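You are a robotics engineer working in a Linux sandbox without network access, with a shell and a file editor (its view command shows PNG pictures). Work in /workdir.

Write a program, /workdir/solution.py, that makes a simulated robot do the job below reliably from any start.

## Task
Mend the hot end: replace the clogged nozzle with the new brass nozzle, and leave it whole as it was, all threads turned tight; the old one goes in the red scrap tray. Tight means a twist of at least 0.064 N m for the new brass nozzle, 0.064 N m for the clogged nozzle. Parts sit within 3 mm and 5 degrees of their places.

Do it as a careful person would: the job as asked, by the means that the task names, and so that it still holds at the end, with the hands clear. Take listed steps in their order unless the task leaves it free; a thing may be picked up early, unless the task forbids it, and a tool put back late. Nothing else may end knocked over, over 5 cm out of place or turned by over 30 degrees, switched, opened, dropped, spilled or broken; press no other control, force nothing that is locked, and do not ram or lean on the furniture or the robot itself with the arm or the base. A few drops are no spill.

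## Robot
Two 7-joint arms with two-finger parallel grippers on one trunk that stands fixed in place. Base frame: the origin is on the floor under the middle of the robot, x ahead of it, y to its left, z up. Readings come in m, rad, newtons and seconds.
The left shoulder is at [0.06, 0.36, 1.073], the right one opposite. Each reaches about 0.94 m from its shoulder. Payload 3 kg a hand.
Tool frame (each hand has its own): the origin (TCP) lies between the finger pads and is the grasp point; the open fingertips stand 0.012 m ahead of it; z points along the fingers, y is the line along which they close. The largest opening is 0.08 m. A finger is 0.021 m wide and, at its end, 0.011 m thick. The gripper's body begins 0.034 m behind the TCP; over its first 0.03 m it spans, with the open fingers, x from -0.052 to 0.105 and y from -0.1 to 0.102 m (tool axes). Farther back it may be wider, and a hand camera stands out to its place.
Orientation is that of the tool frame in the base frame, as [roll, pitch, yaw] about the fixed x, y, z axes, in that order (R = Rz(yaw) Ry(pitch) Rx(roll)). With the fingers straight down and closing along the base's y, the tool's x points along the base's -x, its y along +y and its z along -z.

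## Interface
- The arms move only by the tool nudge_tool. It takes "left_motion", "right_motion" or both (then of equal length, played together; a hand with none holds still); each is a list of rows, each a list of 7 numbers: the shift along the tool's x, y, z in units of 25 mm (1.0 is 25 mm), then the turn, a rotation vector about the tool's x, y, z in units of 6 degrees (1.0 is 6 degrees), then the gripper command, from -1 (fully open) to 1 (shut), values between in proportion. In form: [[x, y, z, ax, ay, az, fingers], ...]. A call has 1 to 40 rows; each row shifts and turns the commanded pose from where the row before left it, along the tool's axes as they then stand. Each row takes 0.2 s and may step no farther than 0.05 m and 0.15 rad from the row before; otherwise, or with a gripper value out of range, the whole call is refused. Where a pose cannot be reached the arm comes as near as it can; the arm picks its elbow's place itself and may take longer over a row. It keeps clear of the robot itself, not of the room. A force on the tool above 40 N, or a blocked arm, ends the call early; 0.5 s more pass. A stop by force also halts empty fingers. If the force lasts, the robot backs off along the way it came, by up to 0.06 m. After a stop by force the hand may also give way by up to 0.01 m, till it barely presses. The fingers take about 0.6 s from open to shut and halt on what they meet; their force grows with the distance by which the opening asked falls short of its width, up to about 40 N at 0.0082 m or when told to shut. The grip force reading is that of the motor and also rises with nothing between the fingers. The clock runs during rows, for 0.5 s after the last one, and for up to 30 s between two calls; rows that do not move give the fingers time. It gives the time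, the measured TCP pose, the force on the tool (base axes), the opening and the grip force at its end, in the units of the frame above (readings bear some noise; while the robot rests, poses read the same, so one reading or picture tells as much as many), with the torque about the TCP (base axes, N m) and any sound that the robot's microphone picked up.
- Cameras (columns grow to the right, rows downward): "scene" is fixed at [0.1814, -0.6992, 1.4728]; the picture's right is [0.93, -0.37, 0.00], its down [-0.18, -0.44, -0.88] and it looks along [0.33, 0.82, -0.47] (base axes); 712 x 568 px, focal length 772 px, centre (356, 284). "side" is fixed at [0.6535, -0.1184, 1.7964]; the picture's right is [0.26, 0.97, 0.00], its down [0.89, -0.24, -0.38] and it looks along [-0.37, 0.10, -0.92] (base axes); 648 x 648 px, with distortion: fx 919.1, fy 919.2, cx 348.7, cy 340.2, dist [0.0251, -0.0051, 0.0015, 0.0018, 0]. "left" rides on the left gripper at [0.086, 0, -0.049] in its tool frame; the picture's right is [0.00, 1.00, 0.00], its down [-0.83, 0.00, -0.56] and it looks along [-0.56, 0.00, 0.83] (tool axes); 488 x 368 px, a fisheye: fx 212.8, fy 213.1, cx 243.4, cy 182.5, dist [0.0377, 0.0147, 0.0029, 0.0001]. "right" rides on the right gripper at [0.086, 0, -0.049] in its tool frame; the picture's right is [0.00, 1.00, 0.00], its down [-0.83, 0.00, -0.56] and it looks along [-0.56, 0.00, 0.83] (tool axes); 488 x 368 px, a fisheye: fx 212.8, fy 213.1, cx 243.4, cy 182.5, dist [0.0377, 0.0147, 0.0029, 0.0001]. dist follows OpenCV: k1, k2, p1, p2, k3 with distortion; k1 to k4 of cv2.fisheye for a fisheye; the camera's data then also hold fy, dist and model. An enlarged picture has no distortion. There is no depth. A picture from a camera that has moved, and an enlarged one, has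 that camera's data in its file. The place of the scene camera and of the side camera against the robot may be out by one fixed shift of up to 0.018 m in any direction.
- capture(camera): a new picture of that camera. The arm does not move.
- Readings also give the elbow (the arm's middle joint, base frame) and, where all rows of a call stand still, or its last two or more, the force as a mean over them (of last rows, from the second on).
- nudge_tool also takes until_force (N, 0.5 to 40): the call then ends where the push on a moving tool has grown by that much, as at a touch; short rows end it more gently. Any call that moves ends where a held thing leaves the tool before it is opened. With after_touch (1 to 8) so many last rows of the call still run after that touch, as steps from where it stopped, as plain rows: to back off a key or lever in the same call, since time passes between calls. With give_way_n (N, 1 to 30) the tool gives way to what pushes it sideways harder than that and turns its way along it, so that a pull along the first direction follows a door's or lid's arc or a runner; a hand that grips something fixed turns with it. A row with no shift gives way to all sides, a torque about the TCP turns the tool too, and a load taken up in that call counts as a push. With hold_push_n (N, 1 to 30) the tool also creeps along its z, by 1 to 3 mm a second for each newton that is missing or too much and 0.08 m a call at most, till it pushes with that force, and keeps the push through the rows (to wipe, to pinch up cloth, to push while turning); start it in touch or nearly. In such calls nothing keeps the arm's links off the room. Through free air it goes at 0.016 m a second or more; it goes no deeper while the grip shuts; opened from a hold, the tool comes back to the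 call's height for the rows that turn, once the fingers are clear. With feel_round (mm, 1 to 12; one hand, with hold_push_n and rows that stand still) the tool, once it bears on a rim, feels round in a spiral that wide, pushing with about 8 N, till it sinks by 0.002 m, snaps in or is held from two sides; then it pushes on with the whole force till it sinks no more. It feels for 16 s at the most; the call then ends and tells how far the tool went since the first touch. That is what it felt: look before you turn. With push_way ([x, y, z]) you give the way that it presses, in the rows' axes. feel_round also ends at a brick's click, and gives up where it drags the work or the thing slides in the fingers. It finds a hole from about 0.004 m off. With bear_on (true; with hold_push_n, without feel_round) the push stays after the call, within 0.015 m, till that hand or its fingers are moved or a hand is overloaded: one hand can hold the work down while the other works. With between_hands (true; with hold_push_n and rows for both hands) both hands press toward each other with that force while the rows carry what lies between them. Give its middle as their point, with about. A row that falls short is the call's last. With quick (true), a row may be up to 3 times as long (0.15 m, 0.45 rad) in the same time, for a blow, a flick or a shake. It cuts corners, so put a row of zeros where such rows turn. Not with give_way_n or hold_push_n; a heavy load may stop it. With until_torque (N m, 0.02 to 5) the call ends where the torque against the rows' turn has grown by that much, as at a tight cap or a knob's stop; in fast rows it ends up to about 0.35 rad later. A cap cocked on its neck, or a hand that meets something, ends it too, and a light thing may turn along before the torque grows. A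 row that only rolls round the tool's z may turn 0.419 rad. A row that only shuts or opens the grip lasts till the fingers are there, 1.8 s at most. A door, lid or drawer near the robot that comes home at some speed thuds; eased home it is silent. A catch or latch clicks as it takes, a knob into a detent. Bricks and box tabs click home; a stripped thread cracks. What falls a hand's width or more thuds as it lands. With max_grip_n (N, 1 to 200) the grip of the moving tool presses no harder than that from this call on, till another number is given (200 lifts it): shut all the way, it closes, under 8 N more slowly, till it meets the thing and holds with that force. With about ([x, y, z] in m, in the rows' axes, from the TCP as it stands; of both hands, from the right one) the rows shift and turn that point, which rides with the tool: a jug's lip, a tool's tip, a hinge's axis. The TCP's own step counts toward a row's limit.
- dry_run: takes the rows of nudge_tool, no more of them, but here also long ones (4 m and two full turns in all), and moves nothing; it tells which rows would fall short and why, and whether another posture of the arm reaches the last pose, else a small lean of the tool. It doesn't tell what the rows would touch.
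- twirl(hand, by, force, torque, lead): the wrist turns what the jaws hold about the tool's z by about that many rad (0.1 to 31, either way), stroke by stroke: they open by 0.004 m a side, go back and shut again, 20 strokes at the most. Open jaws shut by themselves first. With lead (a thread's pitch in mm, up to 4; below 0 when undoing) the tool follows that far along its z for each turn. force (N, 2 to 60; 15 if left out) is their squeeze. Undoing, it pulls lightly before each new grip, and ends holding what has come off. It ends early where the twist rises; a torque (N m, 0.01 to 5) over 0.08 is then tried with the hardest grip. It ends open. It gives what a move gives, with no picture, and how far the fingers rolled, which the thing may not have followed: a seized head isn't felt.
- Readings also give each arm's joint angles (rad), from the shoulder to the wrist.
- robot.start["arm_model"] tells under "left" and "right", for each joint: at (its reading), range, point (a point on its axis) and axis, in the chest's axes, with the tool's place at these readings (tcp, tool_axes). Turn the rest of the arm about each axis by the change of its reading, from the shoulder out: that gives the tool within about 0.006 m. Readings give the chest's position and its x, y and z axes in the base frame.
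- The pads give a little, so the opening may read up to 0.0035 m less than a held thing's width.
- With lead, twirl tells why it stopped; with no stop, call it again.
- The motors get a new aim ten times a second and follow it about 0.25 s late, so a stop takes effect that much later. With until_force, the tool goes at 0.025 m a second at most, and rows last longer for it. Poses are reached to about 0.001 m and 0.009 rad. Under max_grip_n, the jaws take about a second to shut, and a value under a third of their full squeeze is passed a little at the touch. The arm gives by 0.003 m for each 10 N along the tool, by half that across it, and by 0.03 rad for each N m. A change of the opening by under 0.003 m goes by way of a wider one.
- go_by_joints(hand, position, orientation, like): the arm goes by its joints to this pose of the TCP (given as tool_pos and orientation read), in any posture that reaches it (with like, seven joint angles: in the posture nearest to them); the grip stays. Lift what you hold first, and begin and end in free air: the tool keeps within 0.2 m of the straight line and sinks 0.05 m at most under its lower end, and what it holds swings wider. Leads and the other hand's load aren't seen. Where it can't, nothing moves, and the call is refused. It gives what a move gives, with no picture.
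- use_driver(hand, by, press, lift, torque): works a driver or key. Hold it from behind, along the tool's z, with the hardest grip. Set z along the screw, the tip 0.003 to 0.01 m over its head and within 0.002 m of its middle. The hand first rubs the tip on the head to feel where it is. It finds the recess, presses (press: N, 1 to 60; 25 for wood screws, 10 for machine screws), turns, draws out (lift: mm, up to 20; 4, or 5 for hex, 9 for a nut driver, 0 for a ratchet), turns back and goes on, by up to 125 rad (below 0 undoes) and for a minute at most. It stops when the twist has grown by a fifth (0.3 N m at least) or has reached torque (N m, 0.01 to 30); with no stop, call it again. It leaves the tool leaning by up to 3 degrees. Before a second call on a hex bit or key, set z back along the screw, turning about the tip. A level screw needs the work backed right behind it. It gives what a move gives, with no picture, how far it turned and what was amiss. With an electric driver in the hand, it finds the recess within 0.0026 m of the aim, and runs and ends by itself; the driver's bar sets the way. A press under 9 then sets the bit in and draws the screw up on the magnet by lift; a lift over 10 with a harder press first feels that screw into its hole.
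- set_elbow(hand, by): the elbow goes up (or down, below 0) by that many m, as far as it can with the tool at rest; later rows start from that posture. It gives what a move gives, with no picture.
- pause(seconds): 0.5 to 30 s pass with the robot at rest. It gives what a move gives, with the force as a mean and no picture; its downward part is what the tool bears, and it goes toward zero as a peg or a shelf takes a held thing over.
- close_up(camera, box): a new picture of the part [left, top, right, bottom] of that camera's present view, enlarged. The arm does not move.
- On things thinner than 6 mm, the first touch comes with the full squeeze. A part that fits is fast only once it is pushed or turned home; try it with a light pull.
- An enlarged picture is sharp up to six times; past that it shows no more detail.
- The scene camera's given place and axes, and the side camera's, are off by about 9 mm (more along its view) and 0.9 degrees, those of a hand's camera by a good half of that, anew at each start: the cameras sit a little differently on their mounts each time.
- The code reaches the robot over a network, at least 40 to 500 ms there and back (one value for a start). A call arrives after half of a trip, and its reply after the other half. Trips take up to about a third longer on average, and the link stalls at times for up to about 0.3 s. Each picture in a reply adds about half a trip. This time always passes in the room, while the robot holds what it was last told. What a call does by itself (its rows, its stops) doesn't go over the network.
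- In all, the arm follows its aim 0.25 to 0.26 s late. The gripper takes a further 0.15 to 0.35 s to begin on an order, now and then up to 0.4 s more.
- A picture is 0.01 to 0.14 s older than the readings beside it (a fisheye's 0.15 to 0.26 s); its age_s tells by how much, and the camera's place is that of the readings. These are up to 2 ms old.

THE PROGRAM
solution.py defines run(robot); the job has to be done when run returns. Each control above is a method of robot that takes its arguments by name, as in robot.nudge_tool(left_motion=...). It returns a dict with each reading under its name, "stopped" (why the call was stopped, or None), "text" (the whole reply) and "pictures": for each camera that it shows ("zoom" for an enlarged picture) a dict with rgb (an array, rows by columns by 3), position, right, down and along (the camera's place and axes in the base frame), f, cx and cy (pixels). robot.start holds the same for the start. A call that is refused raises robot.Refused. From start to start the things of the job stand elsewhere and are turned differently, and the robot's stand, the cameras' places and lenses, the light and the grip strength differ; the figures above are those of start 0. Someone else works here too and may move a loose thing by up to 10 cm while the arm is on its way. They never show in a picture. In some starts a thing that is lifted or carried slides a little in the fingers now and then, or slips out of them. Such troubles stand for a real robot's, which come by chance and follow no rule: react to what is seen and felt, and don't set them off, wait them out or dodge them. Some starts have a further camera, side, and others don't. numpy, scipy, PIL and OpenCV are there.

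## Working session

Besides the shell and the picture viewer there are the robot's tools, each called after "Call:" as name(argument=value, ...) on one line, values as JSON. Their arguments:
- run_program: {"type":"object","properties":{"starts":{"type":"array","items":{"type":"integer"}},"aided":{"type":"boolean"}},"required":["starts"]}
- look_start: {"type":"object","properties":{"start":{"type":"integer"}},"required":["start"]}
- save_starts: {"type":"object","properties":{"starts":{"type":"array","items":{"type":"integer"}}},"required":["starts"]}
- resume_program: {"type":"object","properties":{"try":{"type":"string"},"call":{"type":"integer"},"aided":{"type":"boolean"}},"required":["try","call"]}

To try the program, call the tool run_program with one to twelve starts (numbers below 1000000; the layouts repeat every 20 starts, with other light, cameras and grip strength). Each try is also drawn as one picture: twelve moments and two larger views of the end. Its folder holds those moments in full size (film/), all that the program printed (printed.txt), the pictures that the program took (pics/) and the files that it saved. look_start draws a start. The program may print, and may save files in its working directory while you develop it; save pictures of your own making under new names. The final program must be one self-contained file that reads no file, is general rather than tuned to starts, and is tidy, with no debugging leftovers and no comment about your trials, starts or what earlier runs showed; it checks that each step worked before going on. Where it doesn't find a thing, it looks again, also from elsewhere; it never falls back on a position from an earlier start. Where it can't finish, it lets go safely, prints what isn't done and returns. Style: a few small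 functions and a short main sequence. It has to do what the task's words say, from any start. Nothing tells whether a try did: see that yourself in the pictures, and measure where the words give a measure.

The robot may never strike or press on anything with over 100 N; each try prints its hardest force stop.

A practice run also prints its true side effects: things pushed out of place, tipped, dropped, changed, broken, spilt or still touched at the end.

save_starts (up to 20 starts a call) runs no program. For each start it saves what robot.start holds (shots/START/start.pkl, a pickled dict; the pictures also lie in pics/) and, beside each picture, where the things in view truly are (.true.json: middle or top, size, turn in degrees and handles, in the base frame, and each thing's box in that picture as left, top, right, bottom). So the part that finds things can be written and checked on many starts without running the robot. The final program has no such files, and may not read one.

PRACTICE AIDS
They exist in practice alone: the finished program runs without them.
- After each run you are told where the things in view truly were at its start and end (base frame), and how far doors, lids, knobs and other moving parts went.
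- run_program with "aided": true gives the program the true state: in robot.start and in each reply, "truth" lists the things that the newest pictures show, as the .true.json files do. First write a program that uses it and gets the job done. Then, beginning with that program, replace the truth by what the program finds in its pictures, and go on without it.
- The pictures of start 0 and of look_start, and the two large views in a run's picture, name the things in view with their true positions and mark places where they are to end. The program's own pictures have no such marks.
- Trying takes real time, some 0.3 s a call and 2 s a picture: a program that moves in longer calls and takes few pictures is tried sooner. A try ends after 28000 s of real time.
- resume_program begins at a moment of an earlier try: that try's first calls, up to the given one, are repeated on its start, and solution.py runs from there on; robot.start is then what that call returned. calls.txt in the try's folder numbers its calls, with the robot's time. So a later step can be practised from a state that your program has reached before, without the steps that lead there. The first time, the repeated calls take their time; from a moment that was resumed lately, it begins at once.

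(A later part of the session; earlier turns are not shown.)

View /workdir/m.png

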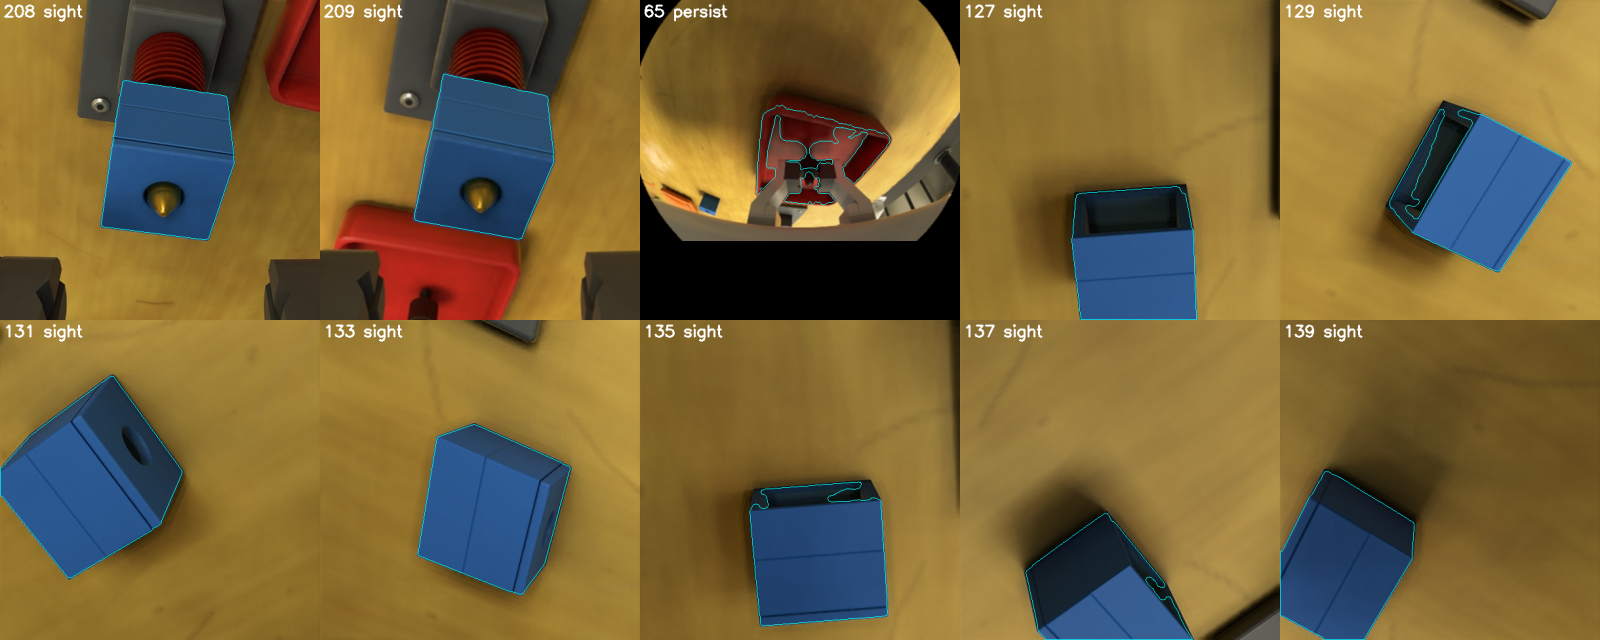

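```bash
cd /workdir && wc -l src/*.py && cat src/10_geometry.py src/20_vision.py
```

```text
  133 src/10_geometry.py
  188 src/20_vision.py
  148 src/30_arm.py
  463 src/40_job.py
  932 total
"""Replace the hot end's clogged nozzle with the new brass one.

One arm does the work, guided by its hand camera. Parts are found by colour and placed by
fitting their shapes to the outlines seen; the camera's mount is calibrated on the sock first.
"""
import contextlib
import functools
import itertools
from collections import namedtuple

import cv2
import numpy as np
from scipy.optimize import least_squares
from scipy.spatial.transform import Rotation

UP = np.array([0.0, 0.0, 1.0])


class Setback(Exception):
    """A step went wrong in a way that another attempt may put right."""


# ---------------------------------------------------------------- geometry

class Pose:
    """A position p and axes R; `pose @ x` carries points or another pose out of its frame."""

    def __init__(self, p, R=np.eye(3)):
        self.p, self.R = np.array(p, float), R

    def __matmul__(self, other):
        if isinstance(other, Pose):
            return Pose(self @ other.p, self.R @ other.R)
        return np.asarray(other) @ self.R.T + self.p

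    def inverse(self):
        return Pose(-self.p @ self.R, self.R.T)

    def raised(self, height):
        return Pose(self.p + height * UP, self.R)


def turn(axis, angle):
    return Rotation.from_euler(axis, angle).as_matrix()


def rotation(vector):
    return Rotation.from_rotvec(vector).as_matrix()


def fingers_down(yaw, lean=0.0, roll=0.0):
    """Tool axes pointing down; a positive lean raises the camera's side."""
    return turn("z", yaw) @ np.diag([-1.0, 1.0, -1.0]) @ turn("y", lean) @ turn("x", roll)


def yaw_of(R):
    return np.arctan2(-R[0, 1], R[1, 1])


def bearing(vector):
    return np.arctan2(vector[1], vector[0])


def wrap(angle, middle=0.0):
    return (angle - middle + np.pi) % (2 * np.pi) - np.pi + middle


def at_height(p, z):
    return np.array([p[0], p[1], z])


def apart(p, q):
    """Horizontal distance."""
    return np.linalg.norm((p - q)[..., :2], axis=-1)


def box(size):
    return np.array(list(itertools.product((-0.5, 0.5), repeat=3))) * size


def grid(low, high, step):
    """Points that fill a box, about step apart."""
    ticks = [np.linspace(a, b, int(np.ceil((b - a) / step)) + 1) for a, b in zip(low, high)]
    return np.array(list(itertools.product(*ticks)))


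def rings(*profile, n=20):
    """Points on circles about z, each circle given as (radius, height)."""
    angles = np.linspace(0, 2 * np.pi, n, endpoint=False)
    return np.array([[r * np.cos(a), r * np.sin(a), z] for r, z in profile for a in angles])


# ---------------------------------------------------------------- the parts

# pieces: convex pieces about the part's middle, z up as it is mounted; spins: how many like
# positions it has about z; width: between the fingers; leeway: by how much a grasp may lack depth;
# sure: the least match that counts as seen
Part = namedtuple("Part", "name colour pieces spins width leeway sure")

NOZZLE_SHAPE = [rings((0.002, -0.0135), (0.0028, -0.0123), (0.0028, -0.0049)),
                rings((0.0069, -0.0049), (0.0069, 0.0061)),
                rings((0.0036, 0.0061), (0.0036, 0.0094), (0.0005, 0.0137))]
NEW = Part("new brass nozzle", "brass", NOZZLE_SHAPE, 24, 0.014, 0.003, 0.45)
OLD = Part("clogged nozzle", "soot", NOZZLE_SHAPE, 24, 0.014, 0.003, 0.3)
SOCK = Part("silicone sock", "blue", [box([0.0256, 0.0256, 0.0236])], 4, 0.026, 0.013, 0.45)
TRAY = Part("scrap tray", "red", [box([0.098, 0.078, 0.022])], 2, 0.08, 0, 0.35)

# the hot end, in heights above the middle of its seated sock
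BENCH_TOP, BLOCK_TOP, CLEAR = -0.072, -0.001, 0.028
NOZZLE_TIGHT, NOZZLE_LOOSE = 0.0035, 0.0075
BLOCK_AND_SINK = grid([-0.0105, -0.0105, BENCH_TOP], [0.0105, 0.0105, BLOCK_TOP], 0.006)
PITCH_MM = 1.0
# the twist asked for, call by call: weak fingers slip before the first; all are well over the 0.064 N m needed
TIGHTENING_NM = (0.13, 0.13, 0.13, 0.11, 0.1, 0.09, 0.09)


def points_of(part, pose):
    return pose @ np.vstack(part.pieces)


def spun(part, pose):
    """The poses, this one first, in which the part looks just the same."""
    return [Pose(pose.p, pose.R @ turn("z", k * 2 * np.pi / part.spins)) for k in range(part.spins)]


def spun_like(part, pose, R):
    return max(spun(part, pose), key=lambda like: np.sum(like.R * R))


def radius_of(part):
    return np.linalg.norm(np.vstack(part.pieces), axis=1).max()


# ---------------------------------------------------------------- seeing

class View:
    """A picture with its camera, whose mount is off by a shift and a turn in its own axes."""

    def __init__(self, picture, mount):
        self.picture = picture
        axes = np.array([picture["right"], picture["down"], picture["along"]]).T
        self.pose = Pose(picture["position"], axes) @ Pose(mount[:3], rotation(mount[3:]))
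        self.f = np.array([picture["f"], picture.get("fy", picture["f"])])
        self.centre = np.array([picture["cx"], picture["cy"]])
        self.size = np.array(picture["rgb"].shape[1::-1])
        self.fisheye = [*picture["dist"][::-1], 1] if picture.get("model") == "fisheye" else None

    def project(self, points):
        d = self.pose.inverse() @ points
        if not self.fisheye:
            return self.centre + self.f * d[..., :2] / d[..., 2:]
        r = np.linalg.norm(d[..., :2], axis=-1, keepdims=True) + 1e-12
        angle = np.arctan2(r, d[..., 2:])
        return self.centre + self.f * d[..., :2] / r * angle * np.polyval(self.fisheye, angle ** 2)

    def point(self, pixel, height):
        """Where the line of sight through a fisheye pixel comes down to a height."""
        q = (pixel - self.centre) / self.f
        angle = r = np.linalg.norm(q) + 1e-12
        for _ in range(6):
            angle = r / np.polyval(self.fisheye, angle ** 2)
        ray = self.pose.R @ [*(q / r * np.sin(angle)), np.cos(angle)]
        return self.pose.p + ray * (height - self.pose.p[2]) / min(ray[2], -1e-3)

    def pixel_size(self, point):
        return np.linalg.norm(point - self.pose.p) / self.f[0]

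    def sample(self, image, points):
        """The image's values at these points; zero outside the picture."""
        u, v = self.project(np.reshape(points, (1, -1, 3))).astype(np.float32).transpose(2, 0, 1)
        return cv2.remap(image.astype(np.float32), u, v, cv2.INTER_LINEAR)[0]


def tints(picture):
    """Per pixel, in logarithms: brightness, red over green, green over blue."""
    smooth = cv2.GaussianBlur(picture["rgb"].astype(np.float32), (0, 0), 0.8)
    red, green, blue = np.log(smooth + 6).transpose(2, 0, 1)
    return red, red - green, green - blue


def wood_tint(picture):
    """The bench top's two tints, from a picture that shows much of it."""
    _, warm, yellow = tints(picture)
    wood = (yellow > 0.5) & (warm > 0.05) & (warm < 0.5)
    return np.median(warm[wood]), np.median(yellow[wood])


def colour_mask(picture, colour, wood):
    light, warm, yellow = tints(picture)
    redder, yellower = warm - wood[0], yellow - wood[1]
    return {"blue": warm + yellow < -0.4,
            "red": (warm > 0.75) & (yellow < 0.45),
            "brass": (yellower > 0.24) & (np.abs(redder) < 0.6),
            "wood": (np.abs(yellower) < 0.3) & (np.abs(redder) < 0.18),
            "soot": (light < np.percentile(light, 90) - 1.1) & (warm + yellow > 0.25) & (warm < 0.85),
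            }[colour].astype(np.uint8)


def patches(picture, colour, wood, gap, thread):
    """The outlines of a colour's patches, less gaps and threads finer than so many pixels."""
    mask = colour_mask(picture, colour, wood)
    for operation, size in ((cv2.MORPH_CLOSE, gap), (cv2.MORPH_OPEN, thread)):
        kernel = cv2.getStructuringElement(cv2.MORPH_ELLIPSE, (int(size) // 2 * 2 + 1,) * 2)
        mask = cv2.morphologyEx(mask, operation, kernel)
    return [c[:, 0] for c in cv2.findContours(mask, cv2.RETR_EXTERNAL, cv2.CHAIN_APPROX_NONE)[0]]


def hull_of(pixels):
    return pixels[cv2.convexHull(pixels.astype(np.float32), returnPoints=False)[:, 0]]


def outside(pixels, corners):
    """How far pixels lie outside the convex hull of corners (negative: inside)."""
    hull = hull_of(corners)
    edges = np.roll(hull, -1, axis=0) - hull
    normals = edges[:, ::-1] * [1, -1] / np.linalg.norm(edges, axis=1, keepdims=True)
    return (pixels @ normals.T - (hull * normals).sum(axis=1)).max(axis=1)


class Sighting:
    """The outline of a part's colour that a view shows around a point."""

    def __init__(self, view, part, point, wood):
        self.view, self.part, self.scale = view, part, view.pixel_size(point)
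        radius, grain = radius_of(part) / self.scale, 0.0015 / self.scale
        thread = 3 * grain if part is OLD else grain  # dark edges and shadows hang on to soot
        near = [c for c in patches(view.picture, part.colour, wood, grain, thread)
                if np.linalg.norm(c.mean(axis=0) - view.project(point)) < 1.5 * radius
                and cv2.contourArea(c) > 0.08 * radius ** 2]
        if not near:
            raise Setback(f"the {part.name} is not where it was")
        middle = max(near, key=cv2.contourArea).mean(axis=0)
        edge = np.vstack([c for c in near if np.linalg.norm(c.mean(axis=0) - middle) < 0.7 * radius])
        self.hull = hull_of(edge).astype(np.float32)
        edge = edge[outside(edge, self.hull) * self.scale > -0.0012]  # highlights cut notches
        self.outline = edge[np.linspace(0, len(edge) - 1, 100).astype(int)]

    def misfit(self, pose, view=None):
        """The outline's distances from the part's silhouette, in units of 0.6 mm."""
        corners = [(view or self.view).project(pose @ piece) for piece in self.part.pieces]
        return np.min([outside(self.outline, c) for c in corners], axis=0) * self.scale / 0.0006

    def match(self, pose):
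        """From 0 to 1: how well the part in this pose covers the patch and follows its outline."""
        drawn = hull_of(self.view.project(points_of(self.part, pose))).astype(np.float32)
        shared = cv2.intersectConvexConvex(drawn, self.hull)[0]
        cover = shared / (cv2.contourArea(drawn) + cv2.contourArea(self.hull) - shared)
        tolerance = max(1, 2 * self.scale / 0.0006)
        return cover * np.mean(1 / (1 + (self.misfit(pose) / tolerance) ** 2))


def robust_fit(misfits, slack):
    """The changes that make the misfits least; slack tells how large each may well be."""
    spread = np.diag(slack)[:, np.array(slack) > 0]

    def residuals(x, bound):
        r = np.concatenate(misfits(spread @ x))
        return np.concatenate([r / np.sqrt(1 + np.abs(r) / bound + (r / bound / 3) ** 2), x])

    x = np.zeros(spread.shape[1])
    for bound in (5, 0.5):
        x = least_squares(residuals, x, args=(bound,), ftol=1e-3, max_nfev=20).x
    return spread @ x


def fit_pose(sightings, guess, slack, axes=np.eye(3)):
    """The pose that fits the sightings, and its mean match with them.

    slack holds three shifts along the axes and three turns about them.
    """
    def pose(d):
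        return Pose(guess.p + axes @ d[:3], rotation(axes @ d[3:]) @ guess.R)

    found = pose(robust_fit(lambda d: [s.misfit(pose(d)) for s in sightings], slack))
    return found, np.mean([s.match(found) for s in sightings])


def fit_resting(sightings, point, rise):
    """The best fit of a part that rests near point, in any attitude; rise is the height's slack."""
    part, shift = sightings[0].part, [0.02, 0.02, rise]
    if part.pieces is not NOZZLE_SHAPE:
        fits = [fit_pose(sightings, Pose(point, turn("z", a)), shift + [0.01, 0.01, 1])
                for a in np.arange(0, 2 * np.pi / part.spins, np.pi / 4)]
        return max(fits, key=lambda fit: fit[1])
    standing = fit_pose(sightings, Pose(point), shift + [0, 0, 0])
    if standing[1] > 0.85:
        return standing
    lying = [fit_pose(sightings, Pose(point, turn("z", a) @ turn("y", tilt)), shift + [0.3] * 3)
             for a in np.arange(6) * np.pi / 3 for tilt in (1.2, 1.9)]
    best = max(lying, key=lambda fit: fit[1])
    return best if best[1] > standing[1] + 0.08 else standing


def orient_sock(pose, view):
    """Turn a fitted box so that z points out of the sock's top, by what its upper face shows:
    the top's small hole, the wide opening, or a side with the dark seam next to the top."""
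    across = np.linspace(-0.0122, 0.0122, 123)
    x, y = np.meshgrid(across, across)
    face = pose @ np.stack([x, y, np.full_like(x, 0.0122)], axis=-1)
    shade = np.log(view.sample(view.picture["rgb"][..., 2], face) + 6).reshape(x.shape)
    border = np.maximum(np.abs(x), np.abs(y))
    hole, inner = np.median(shade[np.hypot(x, y) < 0.003]), shade[(border > 0.006) & (border < 0.0085)]
    if inner.std() > 0.12:
        return Pose(pose.p, pose.R @ turn("x", np.pi))
    if inner.mean() - hole > 0.3:
        return pose
    profiles = [np.rot90(shade, k)[20:-20].mean(axis=0)[-22:] for k in range(4)]
    seams = [(np.minimum(p[:-6], p[6:]) - p[3:-3]).max() for p in profiles]
    return Pose(pose.p, pose.R @ turn("z", np.argmax(seams) * np.pi / 2) @ turn("y", np.pi / 2))


def fit_mount(sightings, guess):
    """The sock's pose and the camera mount's error that together fit all the sightings."""
    def pose(d):
        return Pose(guess.p + d[:3], turn("z", d[3]) @ guess.R)

    d = robust_fit(lambda d: [s.misfit(pose(d), View(s.view.picture, d[4:])) for s in sightings],
                   [0.02] * 3 + [0.3] + [0.004] * 3 + [0.007] * 3)
    return pose(d), d[4:]
```

```bash
cd /workdir && cat src/30_arm.py
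```

```text
# ---------------------------------------------------------------- the arm

CAMERA = Pose([0.086, 0, -0.049], np.array([[0, 1, 0], [-0.8266, 0, -0.5628], [-0.5628, 0, 0.8266]]).T)
MIDDLE_OF_REACH = 0.53


@functools.lru_cache
def hand_boxes(opening):
    """The hand as (low corner, high corner) boxes in the tool frame: fingers, body, wrist."""
    boxes = [([-0.052, -0.1, -0.075], [0.105, 0.102, -0.034]), ([-0.06, -0.06, -0.25], [0.06, 0.06, -0.075])]
    for thick, back, front in ((0.012, 0.002, 0.012), (0.018, -0.012, 0.002), (0.03, -0.034, -0.012)):
        boxes += [([-0.0105, opening / 2, back], [0.0105, opening / 2 + thick, front]),
                  ([-0.0105, -opening / 2 - thick, back], [0.0105, -opening / 2, front])]
    return np.array(boxes)


@functools.lru_cache
def hand_points(opening):
    return np.vstack([grid(low, high, max(0.006, min(high - low) / 2)) for low, high in hand_boxes(opening)])


def hand_gap(tool, opening, points):
    """The least distance between the hand at this tool pose and the points."""
    local, boxes = (tool.inverse() @ points)[:, None], hand_boxes(opening)
    return np.linalg.norm(local - np.clip(local, boxes[:, 0], boxes[:, 1]), axis=-1).min()


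class Arm:
    """One arm with its fingers and camera. held is the part in the fingers and hold its pose there."""

    def __init__(self, robot, hand):
        self.robot, self.hand, self.reading = robot, hand, robot.start
        self.side = 1 if hand == "left" else -1
        self.shoulder = np.array(robot.start["chest position"]) + [0.06, 0.36 * self.side, 0]
        self.grip, self.held, self.hold = -1.0, None, None
        self.mount = np.zeros(6)
        self.lens = robot.start["pictures"][hand]

    @property
    def pose(self):
        angles = self.reading[self.hand + "_orientation"]
        return Pose(self.reading[self.hand + "_tool_pos"], turn("xyz", angles))

    @property
    def width(self):
        return self.reading[self.hand + "_gripper_width"]

    def easy_yaw(self, p):
        """The yaw at p that has the wrist in the middle of its range."""
        return bearing(p - self.shoulder) - 0.65 * self.side

    def strain(self, places):
        """How far the worst of these places is from the middle of the arm's reach."""
        return np.abs(apart(places, self.shoulder) - MIDDLE_OF_REACH).max()

    def within_reach(self, p):
        distance = apart(p, self.shoulder)
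        return self.shoulder + (p - self.shoulder) * np.clip(distance, 0.33, 0.68) / distance

    def yaw(self):
        """The present yaw, counted on past half a turn where the wrist has gone that far."""
        pose = self.pose
        wrist = self.side * (self.reading[self.hand + "_joint angles"][6] + np.pi / 4)
        return wrap(yaw_of(pose.R), self.easy_yaw(pose.p) + (wrist if pose.R[2, 2] < -0.95 else 0))

    def rows(self, goal, stride=1.0):
        """Rows along the straight line to goal, turning the way that the wrist allows."""
        start, first = self.pose, self.yaw()
        slight = abs(wrap(yaw_of(goal.R) - first)) < 0.1
        last = wrap(yaw_of(goal.R), first if slight else self.easy_yaw(goal.p))
        tilt = turn("z", -first) @ start.R
        bend = Rotation.from_matrix(tilt.T @ turn("z", -last) @ goal.R).as_rotvec()
        shift, angle = goal.p - start.p, abs(last - first) + np.linalg.norm(bend)
        n = int(max(np.linalg.norm(shift) / 0.035, angle / 0.13) / stride) + 1
        axes = [turn("z", first + (last - first) * t) @ tilt @ rotation(bend * t) for t in np.linspace(0, 1, n + 1)]
        return [[*(shift @ a / n / 0.025).tolist(),
                 *(Rotation.from_matrix(a.T @ b).as_rotvec() / np.radians(6)).tolist(), self.grip]
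                for a, b in zip(axes, axes[1:])]

    def rest(self, n):
        return [[0, 0, 0, 0, 0, 0, self.grip]] * n

    def reaches(self, goal):
        return "fall short" not in self.robot.dry_run(**{self.hand + "_motion": self.rows(goal, 2)})["text"]

    def play(self, rows, **options):
        """Play rows and return why they stopped, if they did."""
        for i in range(0, len(rows), 40):
            self.reading = self.robot.nudge_tool(**{self.hand + "_motion": rows[i:i + 40]}, **options)
            stopped = self.reading["stopped"] or ""
            if self.held and self.width < 0.003:
                part, self.held = self.held, None
                raise Setback(f"the {part.name} slipped out of the fingers")
            if stopped and not options:
                raise Setback(stopped)
        return stopped

    def move(self, goal, stride=1.0):
        self.play(self.rows(goal, stride) + self.rest(2))

    def near(self, goal):
        return np.linalg.norm(self.pose.p - goal.p) < 0.01 and np.abs(self.pose.R - goal.R).max() < 0.1

    def change_posture(self, goal):
        """Go to goal, high in free air, by the joints."""
        self.move(Pose(at_height(self.pose.p, goal.p[2]), self.pose.R))
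        self.reading = self.robot.go_by_joints(
            hand=self.hand, position=goal.p.tolist(), orientation=Rotation.from_matrix(goal.R).as_euler("xyz").tolist(),
            like=list(self.robot.start[self.hand + "_joint angles"]))

    def touch(self, goal):
        """Go gently toward goal and tell whether something was touched on the way."""
        return bool(self.play(self.rows(goal, 0.3), until_force=3))

    def settle(self, goal):
        """Correct the small error that the joints' friction leaves."""
        for _ in range(4):
            if apart(self.pose.p, goal.p) < 0.0006 and abs(self.pose.p[2] - goal.p[2]) < 0.001:
                return
            self.move(goal)

    def fingers(self, opening, force=200):
        self.grip, self.held = float(1 - opening / 0.04), None
        self.play(self.rest(3), max_grip_n=force)

    def twirl(self, by, **options):
        """Turn the nozzle between the fingers along its thread; return why that stopped, if it did."""
        self.reading = self.robot.twirl(hand=self.hand, by=by, force=25, lead=float(np.sign(by) * PITCH_MM), **options)
        self.grip = 1.0 if self.width < 0.016 else float(1 - self.width / 0.04)
        return self.reading["stopped"] or ""

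    def look(self):
        return View(self.robot.capture(camera=self.hand)["pictures"][self.hand], self.mount)

    def look_at(self, point, radius):
        """An enlarged view of the ball with this radius around point."""
        camera = self.pose @ CAMERA
        aim = View(dict(self.lens, position=camera.p, **dict(zip(("right", "down", "along"), camera.R.T))), self.mount)
        half = int(np.clip(radius / aim.pixel_size(point), 30, 150))
        u, v = np.clip(aim.project(point), half, aim.size - half).astype(int).tolist()
        reply = self.robot.close_up(camera=self.hand, box=[u - half, v - half, u + half, v + half])
        return View(reply["pictures"]["zoom"], self.mount)

    def park(self):
        self.move(Pose(at_height(self.pose.p, self.shoulder[2] + 0.23), self.pose.R))
        self.move(Pose(self.shoulder + [0.38, 0.2 * self.side, 0.23], fingers_down(0)))
```

```bash
cd /workdir && cat src/40_job.py; cat dev/build.sh
```

```text
# ---------------------------------------------------------------- finding and handling parts

# where to look from in a search: shifts along x and y, and the tool's yaw
STATIONS = [(0, 0, 0), (-0.06, 0.14, 0.6), (-0.06, -0.14, -0.6), (0.12, -0.12, 0.6), (0.12, 0.12, -0.6)]
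# views that calibrate the camera: yaw from the easy one, lean, roll, the sock's place in the tool frame
CALIBRATION_VIEWS = [(0, 0, 0, (0, 0, 0.1)), (-1.1, 0, 0, (0.05, 0.06, 0.06)), (-2.2, 0, 0.3, (0, 0, 0.055)),
                     (-1.1, 0, 0, (0.05, -0.06, 0.06)), (0, 0.4, 0, (0, 0, 0.06)), (1.1, 0, -0.3, (0, 0, 0.055)),
                     (2.2, 0, 0, (0.04, 0, 0.055)), (1.1, 0, 0, (-0.03, 0.05, 0.08)), (0, 0, 0, (0, 0, 0.05))]
YAWS, LEANS = np.radians(np.arange(0, 360, 15)), np.radians(np.arange(-30, 51, 10))
MARGIN = 0.012  # by which open fingers stand wider than a part

Option = namedtuple("Option", "tool opening dislike")


def lean_to_mount(R):
    """The hand's lean at which a part with the axes R in the tool frame stands upright."""
    return np.arctan2(R[0, 2], -R[2, 2])


def square(part, R):
    """Whether a part with the axes R in the tool frame has its sides flat against the pads."""
    return abs(R[1, 2]) < 0.15 and abs(wrap(part.spins * np.arctan2(R[1, 0], R[1, 1]))) < 0.15 * part.spins


def mountable(part, R):
    return square(part, R) and np.radians(-42) < lean_to_mount(R) < np.radians(94)


def laying(R):
    """For a part with the axes R in the tool frame: the least angle that the hand can leave it
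    off standing or lying on its side, and the lean that does so."""
    tilts = {lean: np.arccos(np.clip(fingers_down(0, lean)[2] @ R[:, 2], -1, 1)) for lean in LEANS[1:]}
    return min((min(tilt, abs(tilt - np.pi / 2)) + 0.05 * abs(lean), lean) for lean, tilt in tilts.items())


def tip_reach(lean):
    """How far the fingertips reach below the TCP."""
    return 0.012 * abs(np.cos(lean)) + 0.0105 * abs(np.sin(lean))


def grasps(part, pose):
    """Ways to pinch a resting part; those are liked best that let it be mounted as it is held."""
    axis, points = pose.R[:, 2], points_of(part, pose)
    first = yaw_of(pose.R) if abs(axis[2]) > 0.9 else bearing(axis)
    for yaw, lean in itertools.product(first + YAWS, LEANS[:-1]):
        R = fingers_down(yaw, lean)
        held, width = R.T @ pose.R, np.ptp(points @ R[:, 1])
        if part is not OLD and mountable(part, held):
            needed = lean_to_mount(held)
            p, dislike = pose.p + axis * (tip_reach(needed) - 0.0055), 1.5 * abs(needed)
        else:
            p, dislike = pose.p + UP * (tip_reach(lean) - 0.0055), 10 * laying(held)[0] + (10 if square(part, held) else 14)
        p[2] = max(p[2], points[:, 2].min() + tip_reach(lean) + 0.002)
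        yield Option(Pose(p, R), round(width + MARGIN, 3), dislike + 4 * lean ** 2 + 200 * width)


class Bench:
    """What is known of the work place, and the ways of finding and moving things in it."""

    def __init__(self, robot):
        self.arm, self.idle_arm, self.attempt = Arm(robot, "left"), Arm(robot, "right"), 0
        self.seat = Pose(self.arm.shoulder * [0, 0, 1] + [0.42, 0, -0.1])  # the seated sock, once it is found
        self.last_seen = {SOCK.name: self.seat}
        self.wood, self.wides = None, []  # the bench's tint and the latest wide views of it
        self.blocked = []  # grasps that failed

    @property
    def table(self):
        return self.seat.p[2] + BENCH_TOP

    def change_arms(self):
        self.arm.park()
        self.arm, self.idle_arm, self.wood = self.idle_arm, self.arm, None

    def travel(self, goal):
        """Go to goal by way of a height at which hand and load clear the hot end."""
        arm, start = self.arm, self.arm.pose
        points = np.vstack([hand_points(0.04)] + ([points_of(arm.held, arm.hold)] if arm.held else []))
        height = self.seat.p[2] + CLEAR - min((points @ R[2]).min() for R in (start.R, goal.R))
        if start.p[2] < height - 0.003:
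            arm.move(Pose(at_height(start.p, height), start.R), 0.5)
        above = Pose(at_height(goal.p, max(height, goal.p[2])), goal.R)
        arm.move(above)
        if not arm.near(above):
            arm.change_posture(above.raised(0.1))
            arm.move(above)
        if goal.p[2] < height:
            arm.move(goal)

    def overlook(self, point, yaw=0.0):
        height = self.table + (0.13 if self.arm.held else 0.25)
        self.travel(Pose(at_height(self.arm.within_reach(point), height), fingers_down(yaw)))
        self.wides = [self.arm.look()]
        self.wood = self.wood or wood_tint(self.wides[0].picture)
        return self.wides[0]

    def zoom(self, part, point):
        return self.arm.look_at(point, 1.3 * radius_of(part) + 0.008)

    def sight(self, part, point):
        return Sighting(self.zoom(part, point), part, point, self.wood)

    def share(self, view, points, colour):
        """The share of these points at which the view shows the colour."""
        return view.sample(colour_mask(view.picture, colour, self.wood), points).mean()

    def candidates(self, part, view):
        """Places near the hot end where a wide view shows a patch of the part's colour and size."""
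        gap, thread, least = (9, 1, 0.01) if part is NEW else (3, 3, 0.15)  # highlights break up brass
        for patch in patches(view.picture, part.colour, self.wood, gap, thread):
            point = view.point(patch.mean(axis=0), self.seat.p[2] + 0.005)
            if part is TRAY or apart(point, self.seat.p) > 0.02:
                point = view.point(patch.mean(axis=0), self.table + 0.012)
            size = cv2.contourArea(patch) * (view.pixel_size(point) / radius_of(part)) ** 2
            if least < size < 4.5 and apart(point, self.seat.p) < 0.4:
                yield point

    def note(self, part, pose):
        """Remember the pose; of its like ones, that which is nearest to how the part last stood."""
        self.last_seen[part.name] = spun_like(part, pose, self.last_seen.get(part.name, pose).R)
        return self.last_seen[part.name]

    def spot(self, part, rise=0.004):
        """Search for the part, beginning where it last was, and return its rough pose."""
        near = self.last_seen.get(part.name, self.arm.pose).p
        for i, (dx, dy, yaw) in enumerate(STATIONS):
            view = self.overlook((self.seat.p if i else near) + [dx, dy, 0], yaw)
            for point in sorted(self.candidates(part, view), key=lambda p: apart(p, near))[:5]:
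                with contextlib.suppress(Setback):
                    pose, match = fit_resting([self.sight(part, point)], point, rise)
                    if match > part.sure:
                        return self.note(part, pose)
        raise Setback(f"the {part.name} is nowhere to be seen")

    def calibrate(self):
        """Find out how the working arm's camera is mounted by looking at the sock; return the sock's pose."""
        arm, sightings, rough = self.arm, [], self.spot(SOCK, rise=0.02)
        middle = at_height(rough.p, max(rough.p[2], self.seat.p[2]))
        for yaw, lean, roll, place in CALIBRATION_VIEWS:
            R = fingers_down(arm.easy_yaw(middle) + yaw, lean, roll)
            arm.move(Pose(middle - R @ place, R))
            sightings.append(self.sight(SOCK, rough.p))
        pose, mount = fit_mount(sightings, Pose(rough.p, turn("z", yaw_of(rough.R))))
        for sighting in sightings:
            sighting.view = View(sighting.view.picture, mount)
        if np.median([sighting.match(pose) for sighting in sightings]) < 0.7:
            raise Setback("the views of the sock disagree")
        arm.mount = mount
        return self.note(SOCK, pose)

    def locate(self, part):
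        """The part's pose, from two close views on the side away from the hot end."""
        if not self.arm.mount.any():
            self.calibrate()
        point, sightings = self.spot(part).p, []
        if self.arm.strain(point) > max(0.21, self.idle_arm.strain(point)):
            self.change_arms()
            raise Setback(f"the {part.name} is for the other arm to reach")
        easy = self.arm.easy_yaw(point)
        yaw = easy + np.clip(wrap(bearing(self.seat.p - point) - easy + np.sin(2 * self.attempt)), -1.9, 1.9)
        for view_yaw in sorted((yaw - 0.7, yaw + 0.7), key=lambda y: abs(y - self.arm.yaw())):
            self.travel(Pose(at_height(point, self.seat.p[2] + CLEAR + 0.013), fingers_down(view_yaw)))
            sightings.append(self.sight(part, point))
            self.wides.append(self.arm.look())
        pose, match = fit_resting(sightings, point, 0.01)
        if part is SOCK:
            pose, match = fit_pose(sightings, orient_sock(pose, sightings[0].view), [0.003] * 3 + [0.01, 0.01, 0.1])
        if match < 0.6 * part.sure:
            raise Setback(f"two views of the {part.name} disagree")
        return self.note(part, pose)

    def free_spot(self, distance=0.115):
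        """A place about so far from the hot end where the latest look from above showed bare bench."""
        view, ticks = self.wides[0], np.arange(-40, 41) * 0.005
        points = np.stack([*np.meshgrid(ticks, ticks), np.full((81, 81), BENCH_TOP)], axis=-1) + self.seat.p
        bare = view.sample(colour_mask(view.picture, "wood", self.wood), points).reshape(81, 81) > 0.5
        room = 0.005 * cv2.distanceTransform(bare.astype(np.uint8), cv2.DIST_L2, 5)
        merit = (np.minimum(room, 0.06) - 0.3 * np.abs(apart(points, self.seat.p) - distance)
                 - np.maximum(np.abs(apart(points, self.arm.shoulder) - MIDDLE_OF_REACH) - 0.14, 0))
        return points.reshape(-1, 3)[merit.argmax()]

    def choose(self, part, options):
        """Of these options, the one in reach that is liked best and leaves the hand the most room."""
        arm, yaw = self.arm, self.arm.yaw()
        free = [(v, colour_mask(v.picture, "wood", self.wood) | colour_mask(v.picture, part.colour, self.wood))
                for v in self.wides]

        def cost(tool, opening, dislike):
            post = BLOCK_AND_SINK
            if apart(tool.p, self.seat.p) > 0.025:
                post = np.vstack([post, points_of(NEW, Pose(NOZZLE_LOOSE * UP))])
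            gap, points = hand_gap(tool, opening, self.seat @ post), tool @ hand_points(opening + 0.004)
            if gap < 0.001 or points[:, 2].min() < self.table:
                return np.inf
            low = np.vstack([points[points[:, 2] < self.table + 0.033], tool.p])
            doubtful = np.sum(1 - np.max([view.sample(mask, low) for view, mask in free], axis=0))
            easy = arm.easy_yaw(tool.p)
            swing = wrap(yaw_of(tool.R), easy)
            failed = sum(8 * (abs(tool.R[:, 1] @ b.R[:, 1]) > 0.85) + 4 * (np.abs(tool.R - b.R).max() < 0.3)
                         for b in self.blocked if apart(tool.p, b.p) < 0.02)
            return (dislike + 0.2 * np.sqrt(doubtful) + 0.01 / gap + failed
                    + 0.1 * abs(swing - yaw) + 0.05 * (swing - easy) ** 2)

        for value, option in sorted(((cost(*o), o) for o in options), key=lambda pair: pair[0])[:40]:
            if value < np.inf and arm.reaches(option.tool):
                return option
        raise Setback(f"the hand finds no room around the {part.name}")

    def confirm(self, part, pose):
        """Make sure, as far as can be seen from here, that nobody has moved the part."""
        view = self.zoom(part, pose.p)
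        core = pose @ (0.6 * np.vstack(part.pieces))
        moved = self.share(view, core, part.colour) + self.share(view, core, TRAY.colour) < 0.25
        with contextlib.suppress(Setback):
            seen, match = fit_pose([Sighting(view, part, pose.p, self.wood)], pose, [0.003, 0.003, 0, 0, 0, 0], view.pose.R)
            moved |= match > part.sure and np.linalg.norm(seen.p - pose.p) > 0.003
        if moved:
            raise Setback(f"the {part.name} has moved")

    def descend(self, part, tool, opening):
        """Bring the fingers down round the part, narrower if they meet something; return where they can stay."""
        arm = self.arm
        for leeway in (0.002, part.leeway):
            if not arm.touch(tool):
                return tool
            short = arm.pose.p[2] - tool.p[2]
            if short < leeway:
                return tool.raised(short + 0.0015)
            arm.settle(tool.raised(short + 0.006))
            arm.fingers(opening - 0.6 * MARGIN)
        raise Setback(f"something is in the way of the {part.name}")

    def grab(self, part, pose):
        arm = self.arm
        tool, opening, _ = self.choose(part, grasps(part, pose))
        self.blocked.append(tool)
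        arm.fingers(opening)
        self.travel(tool.raised(0.03))
        self.confirm(part, pose)
        arm.settle(self.descend(part, tool, opening))
        self.confirm(part, pose)
        arm.fingers(0, force=30)
        if not part.width - 0.004 < arm.width < opening - MARGIN + 0.002:
            arm.fingers(opening)
            raise Setback(f"the fingers missed the {part.name}")
        self.blocked.pop()
        self.take(part, pose)

    def take(self, part, pose):
        """Note how the part sits in the shut fingers, which centre it and square it to their pads."""
        seen = self.arm.pose.inverse() @ pose
        R = fingers_down(0, lean_to_mount(seen.R)).T if square(part, seen.R) else seen.R
        self.arm.held, self.arm.hold = part, spun_like(part, Pose(seen.p * [1, 0, 1], R), seen.R)
        self.last_seen.pop(part.name, None)

    def measure_hold(self):
        """See how far the held part has slid: downward, or sideways if the camera is above it."""
        arm, tool = self.arm, self.arm.pose
        pose, slack = tool @ arm.hold, [0.003, 0, 0] if tool.R[2, 0] > 0.5 else [0, 0, 0.003]
        pose = fit_pose([self.sight(arm.held, pose.p)], pose, slack + [0, 0, 0], turn("z", yaw_of(tool.R)))[0]
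        arm.hold = tool.inverse() @ pose

    def lower(self, place, lean=0.0, sideways=False):
        """Lower the held part onto place till it is felt to rest there.

        With sideways, the hand's side faces the hot end, so that it has room turned round, too.
        """
        arm, part = self.arm, self.arm.held

        def over_place(R):
            load = points_of(part, Pose(np.zeros(3), R) @ arm.hold)
            lowest = min(load[:, 2].min(), (hand_points(0.04) @ R[2]).min() - 0.001)
            dislike = 5 * sideways * abs(np.cos(yaw_of(R) - bearing(place - self.seat.p)))
            return Option(Pose(place - at_height(R @ arm.hold.p, lowest), R), round(arm.width + MARGIN, 3), dislike)

        tool = self.choose(part, [over_place(fingers_down(yaw, lean)) for yaw in YAWS]).tool
        self.travel(tool.raised(0.026))
        if not arm.touch(tool.raised(-0.008)) or arm.pose.p[2] > tool.p[2] + 0.01:
            raise Setback(f"the {part.name} finds no rest there")

    def let_go(self):
        arm = self.arm
        self.last_seen[arm.held.name] = arm.pose @ arm.hold
        arm.fingers(arm.width + MARGIN)

    def mount(self, height, push):
        """Feel the held part onto the hot end till its middle is at this height, and let go."""
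        arm, part = self.arm, self.arm.held
        options = [Option(home @ arm.hold.inverse(), part.width + MARGIN, 3 if k and part is SOCK else 0)
                   for k, home in enumerate(spun(part, self.seat.raised(height)))]
        home = self.choose(part, options).tool @ arm.hold
        start = self.seat.p[2] + BLOCK_TOP + 0.003 - points_of(part, home)[:, 2].min()
        self.travel((home @ arm.hold.inverse()).raised(0.036))
        self.measure_hold()
        tool = (home @ Pose([0.001 * np.sin(2 * self.attempt), 0, 0]) @ arm.hold.inverse()).raised(start)
        if not arm.touch(tool):
            arm.settle(tool)
        felt = arm.play(arm.rest(5), hold_push_n=push, feel_round=2 + self.attempt % 3,
                        push_way=(-arm.pose.R[2]).tolist())
        if (arm.pose @ arm.hold.p)[2] > home.p[2] + (0.007 if "sank" in felt else 0.002):
            raise Setback(f"the {part.name} does not go into its place")
        self.let_go()

    def on_hot_end(self, pose):
        return apart(pose.p, self.seat.p) < 0.003 and pose.R[2, 2] > 0.98 and pose.p[2] > self.seat.p[2] - 0.005

    def fetch(self, part, pose):
        """Get the part into the fingers for mounting; one that lies badly is first laid better."""
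        self.grab(part, pose)
        if mountable(part, self.arm.hold.R):
            return
        self.lower(self.free_spot(0.145), laying(self.arm.hold.R)[1], sideways=True)
        self.let_go()
        raise Setback(f"the {part.name} had to be laid better first")


# ---------------------------------------------------------------- the steps

def find_hot_end(bench):
    """Find the sock and the new nozzle, and take the arm that has both in easier reach."""
    bench.idle_arm.park()
    bench.seat = bench.spot(SOCK, rise=0.05)
    places = np.array([bench.seat.p, bench.spot(NEW).p, bench.spot(TRAY).p])
    if bench.idle_arm.strain(places) < bench.arm.strain(places):
        bench.change_arms()


def measure_hot_end(bench):
    bench.seat = bench.calibrate()


def take_sock_off(bench):
    bench.overlook(bench.seat.p)
    if not bench.arm.held:
        pose = bench.locate(SOCK) if bench.attempt else bench.seat
        if apart(pose.p, bench.seat.p) > 0.025:
            return
        bench.grab(SOCK, pose)
    bench.lower(bench.free_spot())
    bench.let_go()


def unscrew(bench, part):
    """Turn a nozzle out of the block and keep it in the fingers."""
    arm = bench.arm
    tool = Pose(bench.seat.p + (NOZZLE_TIGHT + 0.0105) * UP, fingers_down(arm.easy_yaw(bench.seat.p)))
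    arm.fingers(0.03)
    bench.travel(tool.raised(0.02))
    if arm.touch(tool):
        raise Setback(f"something is in the way of the {part.name}")
    for _ in range(6):
        arm.settle(Pose(at_height(tool.p, max(arm.pose.p[2], tool.p[2])), arm.pose.R))
        if "come off" in arm.twirl(-31):
            return bench.take(part, Pose(at_height(tool.p, arm.pose.p[2] - 0.01)))
    raise Setback(f"the {part.name} does not come off its thread")


def unscrew_old_nozzle(bench):
    unscrew(bench, OLD)


def in_tray(point, tray):
    return bool(np.all(np.abs(tray.inverse() @ point)[:2] < [0.043, 0.033]))


def scrap_old_nozzle(bench):
    tray = bench.spot(TRAY) if bench.attempt else bench.last_seen[TRAY.name]
    if not bench.arm.held:
        if in_tray(bench.spot(OLD).p, tray):
            return
        bench.grab(OLD, bench.locate(OLD))
    floor = at_height(tray.p, bench.table + 0.004)
    bench.lower(floor)
    if bench.share(bench.arm.look(), floor + rings((0.02, 0)), TRAY.colour) < 0.4:
        raise Setback("the tray is not under the clogged nozzle")
    bench.let_go()
    if not in_tray(bench.last_seen[OLD.name].p, bench.spot(TRAY)):
        raise Setback("the tray has moved")


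def nozzle_height(bench):
    """How far the new nozzle stands above the height at which it is tight."""
    tight = bench.seat.raised(NOZZLE_TIGHT)
    seen, match = fit_pose([bench.sight(NEW, tight.p)], tight.raised(0.002), [0.0003, 0.0003, 0.004, 0, 0, 0])
    if match < 0.2:
        raise Setback("the new nozzle is not in the block")
    return seen.p[2] - tight.p[2]


def screw_in_new_nozzle(bench):
    arm = bench.arm
    if not arm.held:
        pose = bench.locate(NEW)
        if not bench.on_hot_end(pose):
            bench.fetch(NEW, pose)
    if arm.held:
        bench.mount(NOZZLE_LOOSE, push=5)
    tight = Pose(bench.seat.p + (NOZZLE_TIGHT + 0.0105) * UP, fingers_down(arm.easy_yaw(bench.seat.p)))
    arm.fingers(0.03)
    bench.travel(tight.raised(0.025))
    height = nozzle_height(bench)
    for torque in TIGHTENING_NM:
        arm.settle(Pose(tight.p + max(height, 0) * UP, arm.pose.R))
        stopped = arm.twirl(31, torque=torque)
        arm.fingers(0.03)
        height = nozzle_height(bench)
        if "torque asked for" in stopped:
            if height < 0.002:
                return
            unscrew(bench, NEW)
            raise Setback("the new nozzle jammed before it was home")
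    raise Setback("the new nozzle does not come tight")


def put_sock_back(bench):
    arm = bench.arm
    if not arm.held:
        pose = bench.locate(SOCK)
        if bench.on_hot_end(pose) and pose.p[2] < bench.seat.p[2] + 0.0015:
            return
        bench.fetch(SOCK, pose)
    bench.mount(0.0, push=8)
    bench.travel(Pose(bench.seat.p + 0.045 * UP, fingers_down(arm.easy_yaw(bench.seat.p))))
    pose, match = fit_pose([bench.sight(SOCK, bench.seat.p)], bench.seat, [0.0003, 0.0003, 0.003, 0, 0, 0.05])
    if match < SOCK.sure or pose.p[2] > bench.seat.p[2] + 0.0015:
        raise Setback("the sock is not home")


def put_down(bench):
    if bench.arm.held:
        bench.overlook(bench.seat.p)
        bench.lower(bench.free_spot())
        bench.let_go()


def withdraw(bench):
    bench.arm.park()


def persist(bench, step):
    """Try a step again after each setback, within reason; tell whether it was done."""
    for attempt in range(10):
        bench.attempt = attempt
        try:
            step(bench)
            return True
        except (Setback, bench.arm.robot.Refused) as setback:
            print(f"Setback: {setback}")
    return False


def run(robot):
    bench = Bench(robot)
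    undone = [find_hot_end, measure_hot_end, take_sock_off, unscrew_old_nozzle, scrap_old_nozzle,
              screw_in_new_nozzle, put_sock_back]
    for step in list(undone):
        if persist(bench, step):
            undone.remove(step)
        elif not persist(bench, put_down) or step is not scrap_old_nozzle:
            break
    persist(bench, withdraw)
    print("Not done: " + ", ".join(step.__name__.replace("_", " ") for step in undone) if undone
          else "The hot end is mended.")
#!/bin/sh
cd /workdir; cat src/*.py > solution.py
for f in "$@"; do cat dev/$f.py >> solution.py; done
python3 -m py_compile solution.py && wc -l solution.py
```

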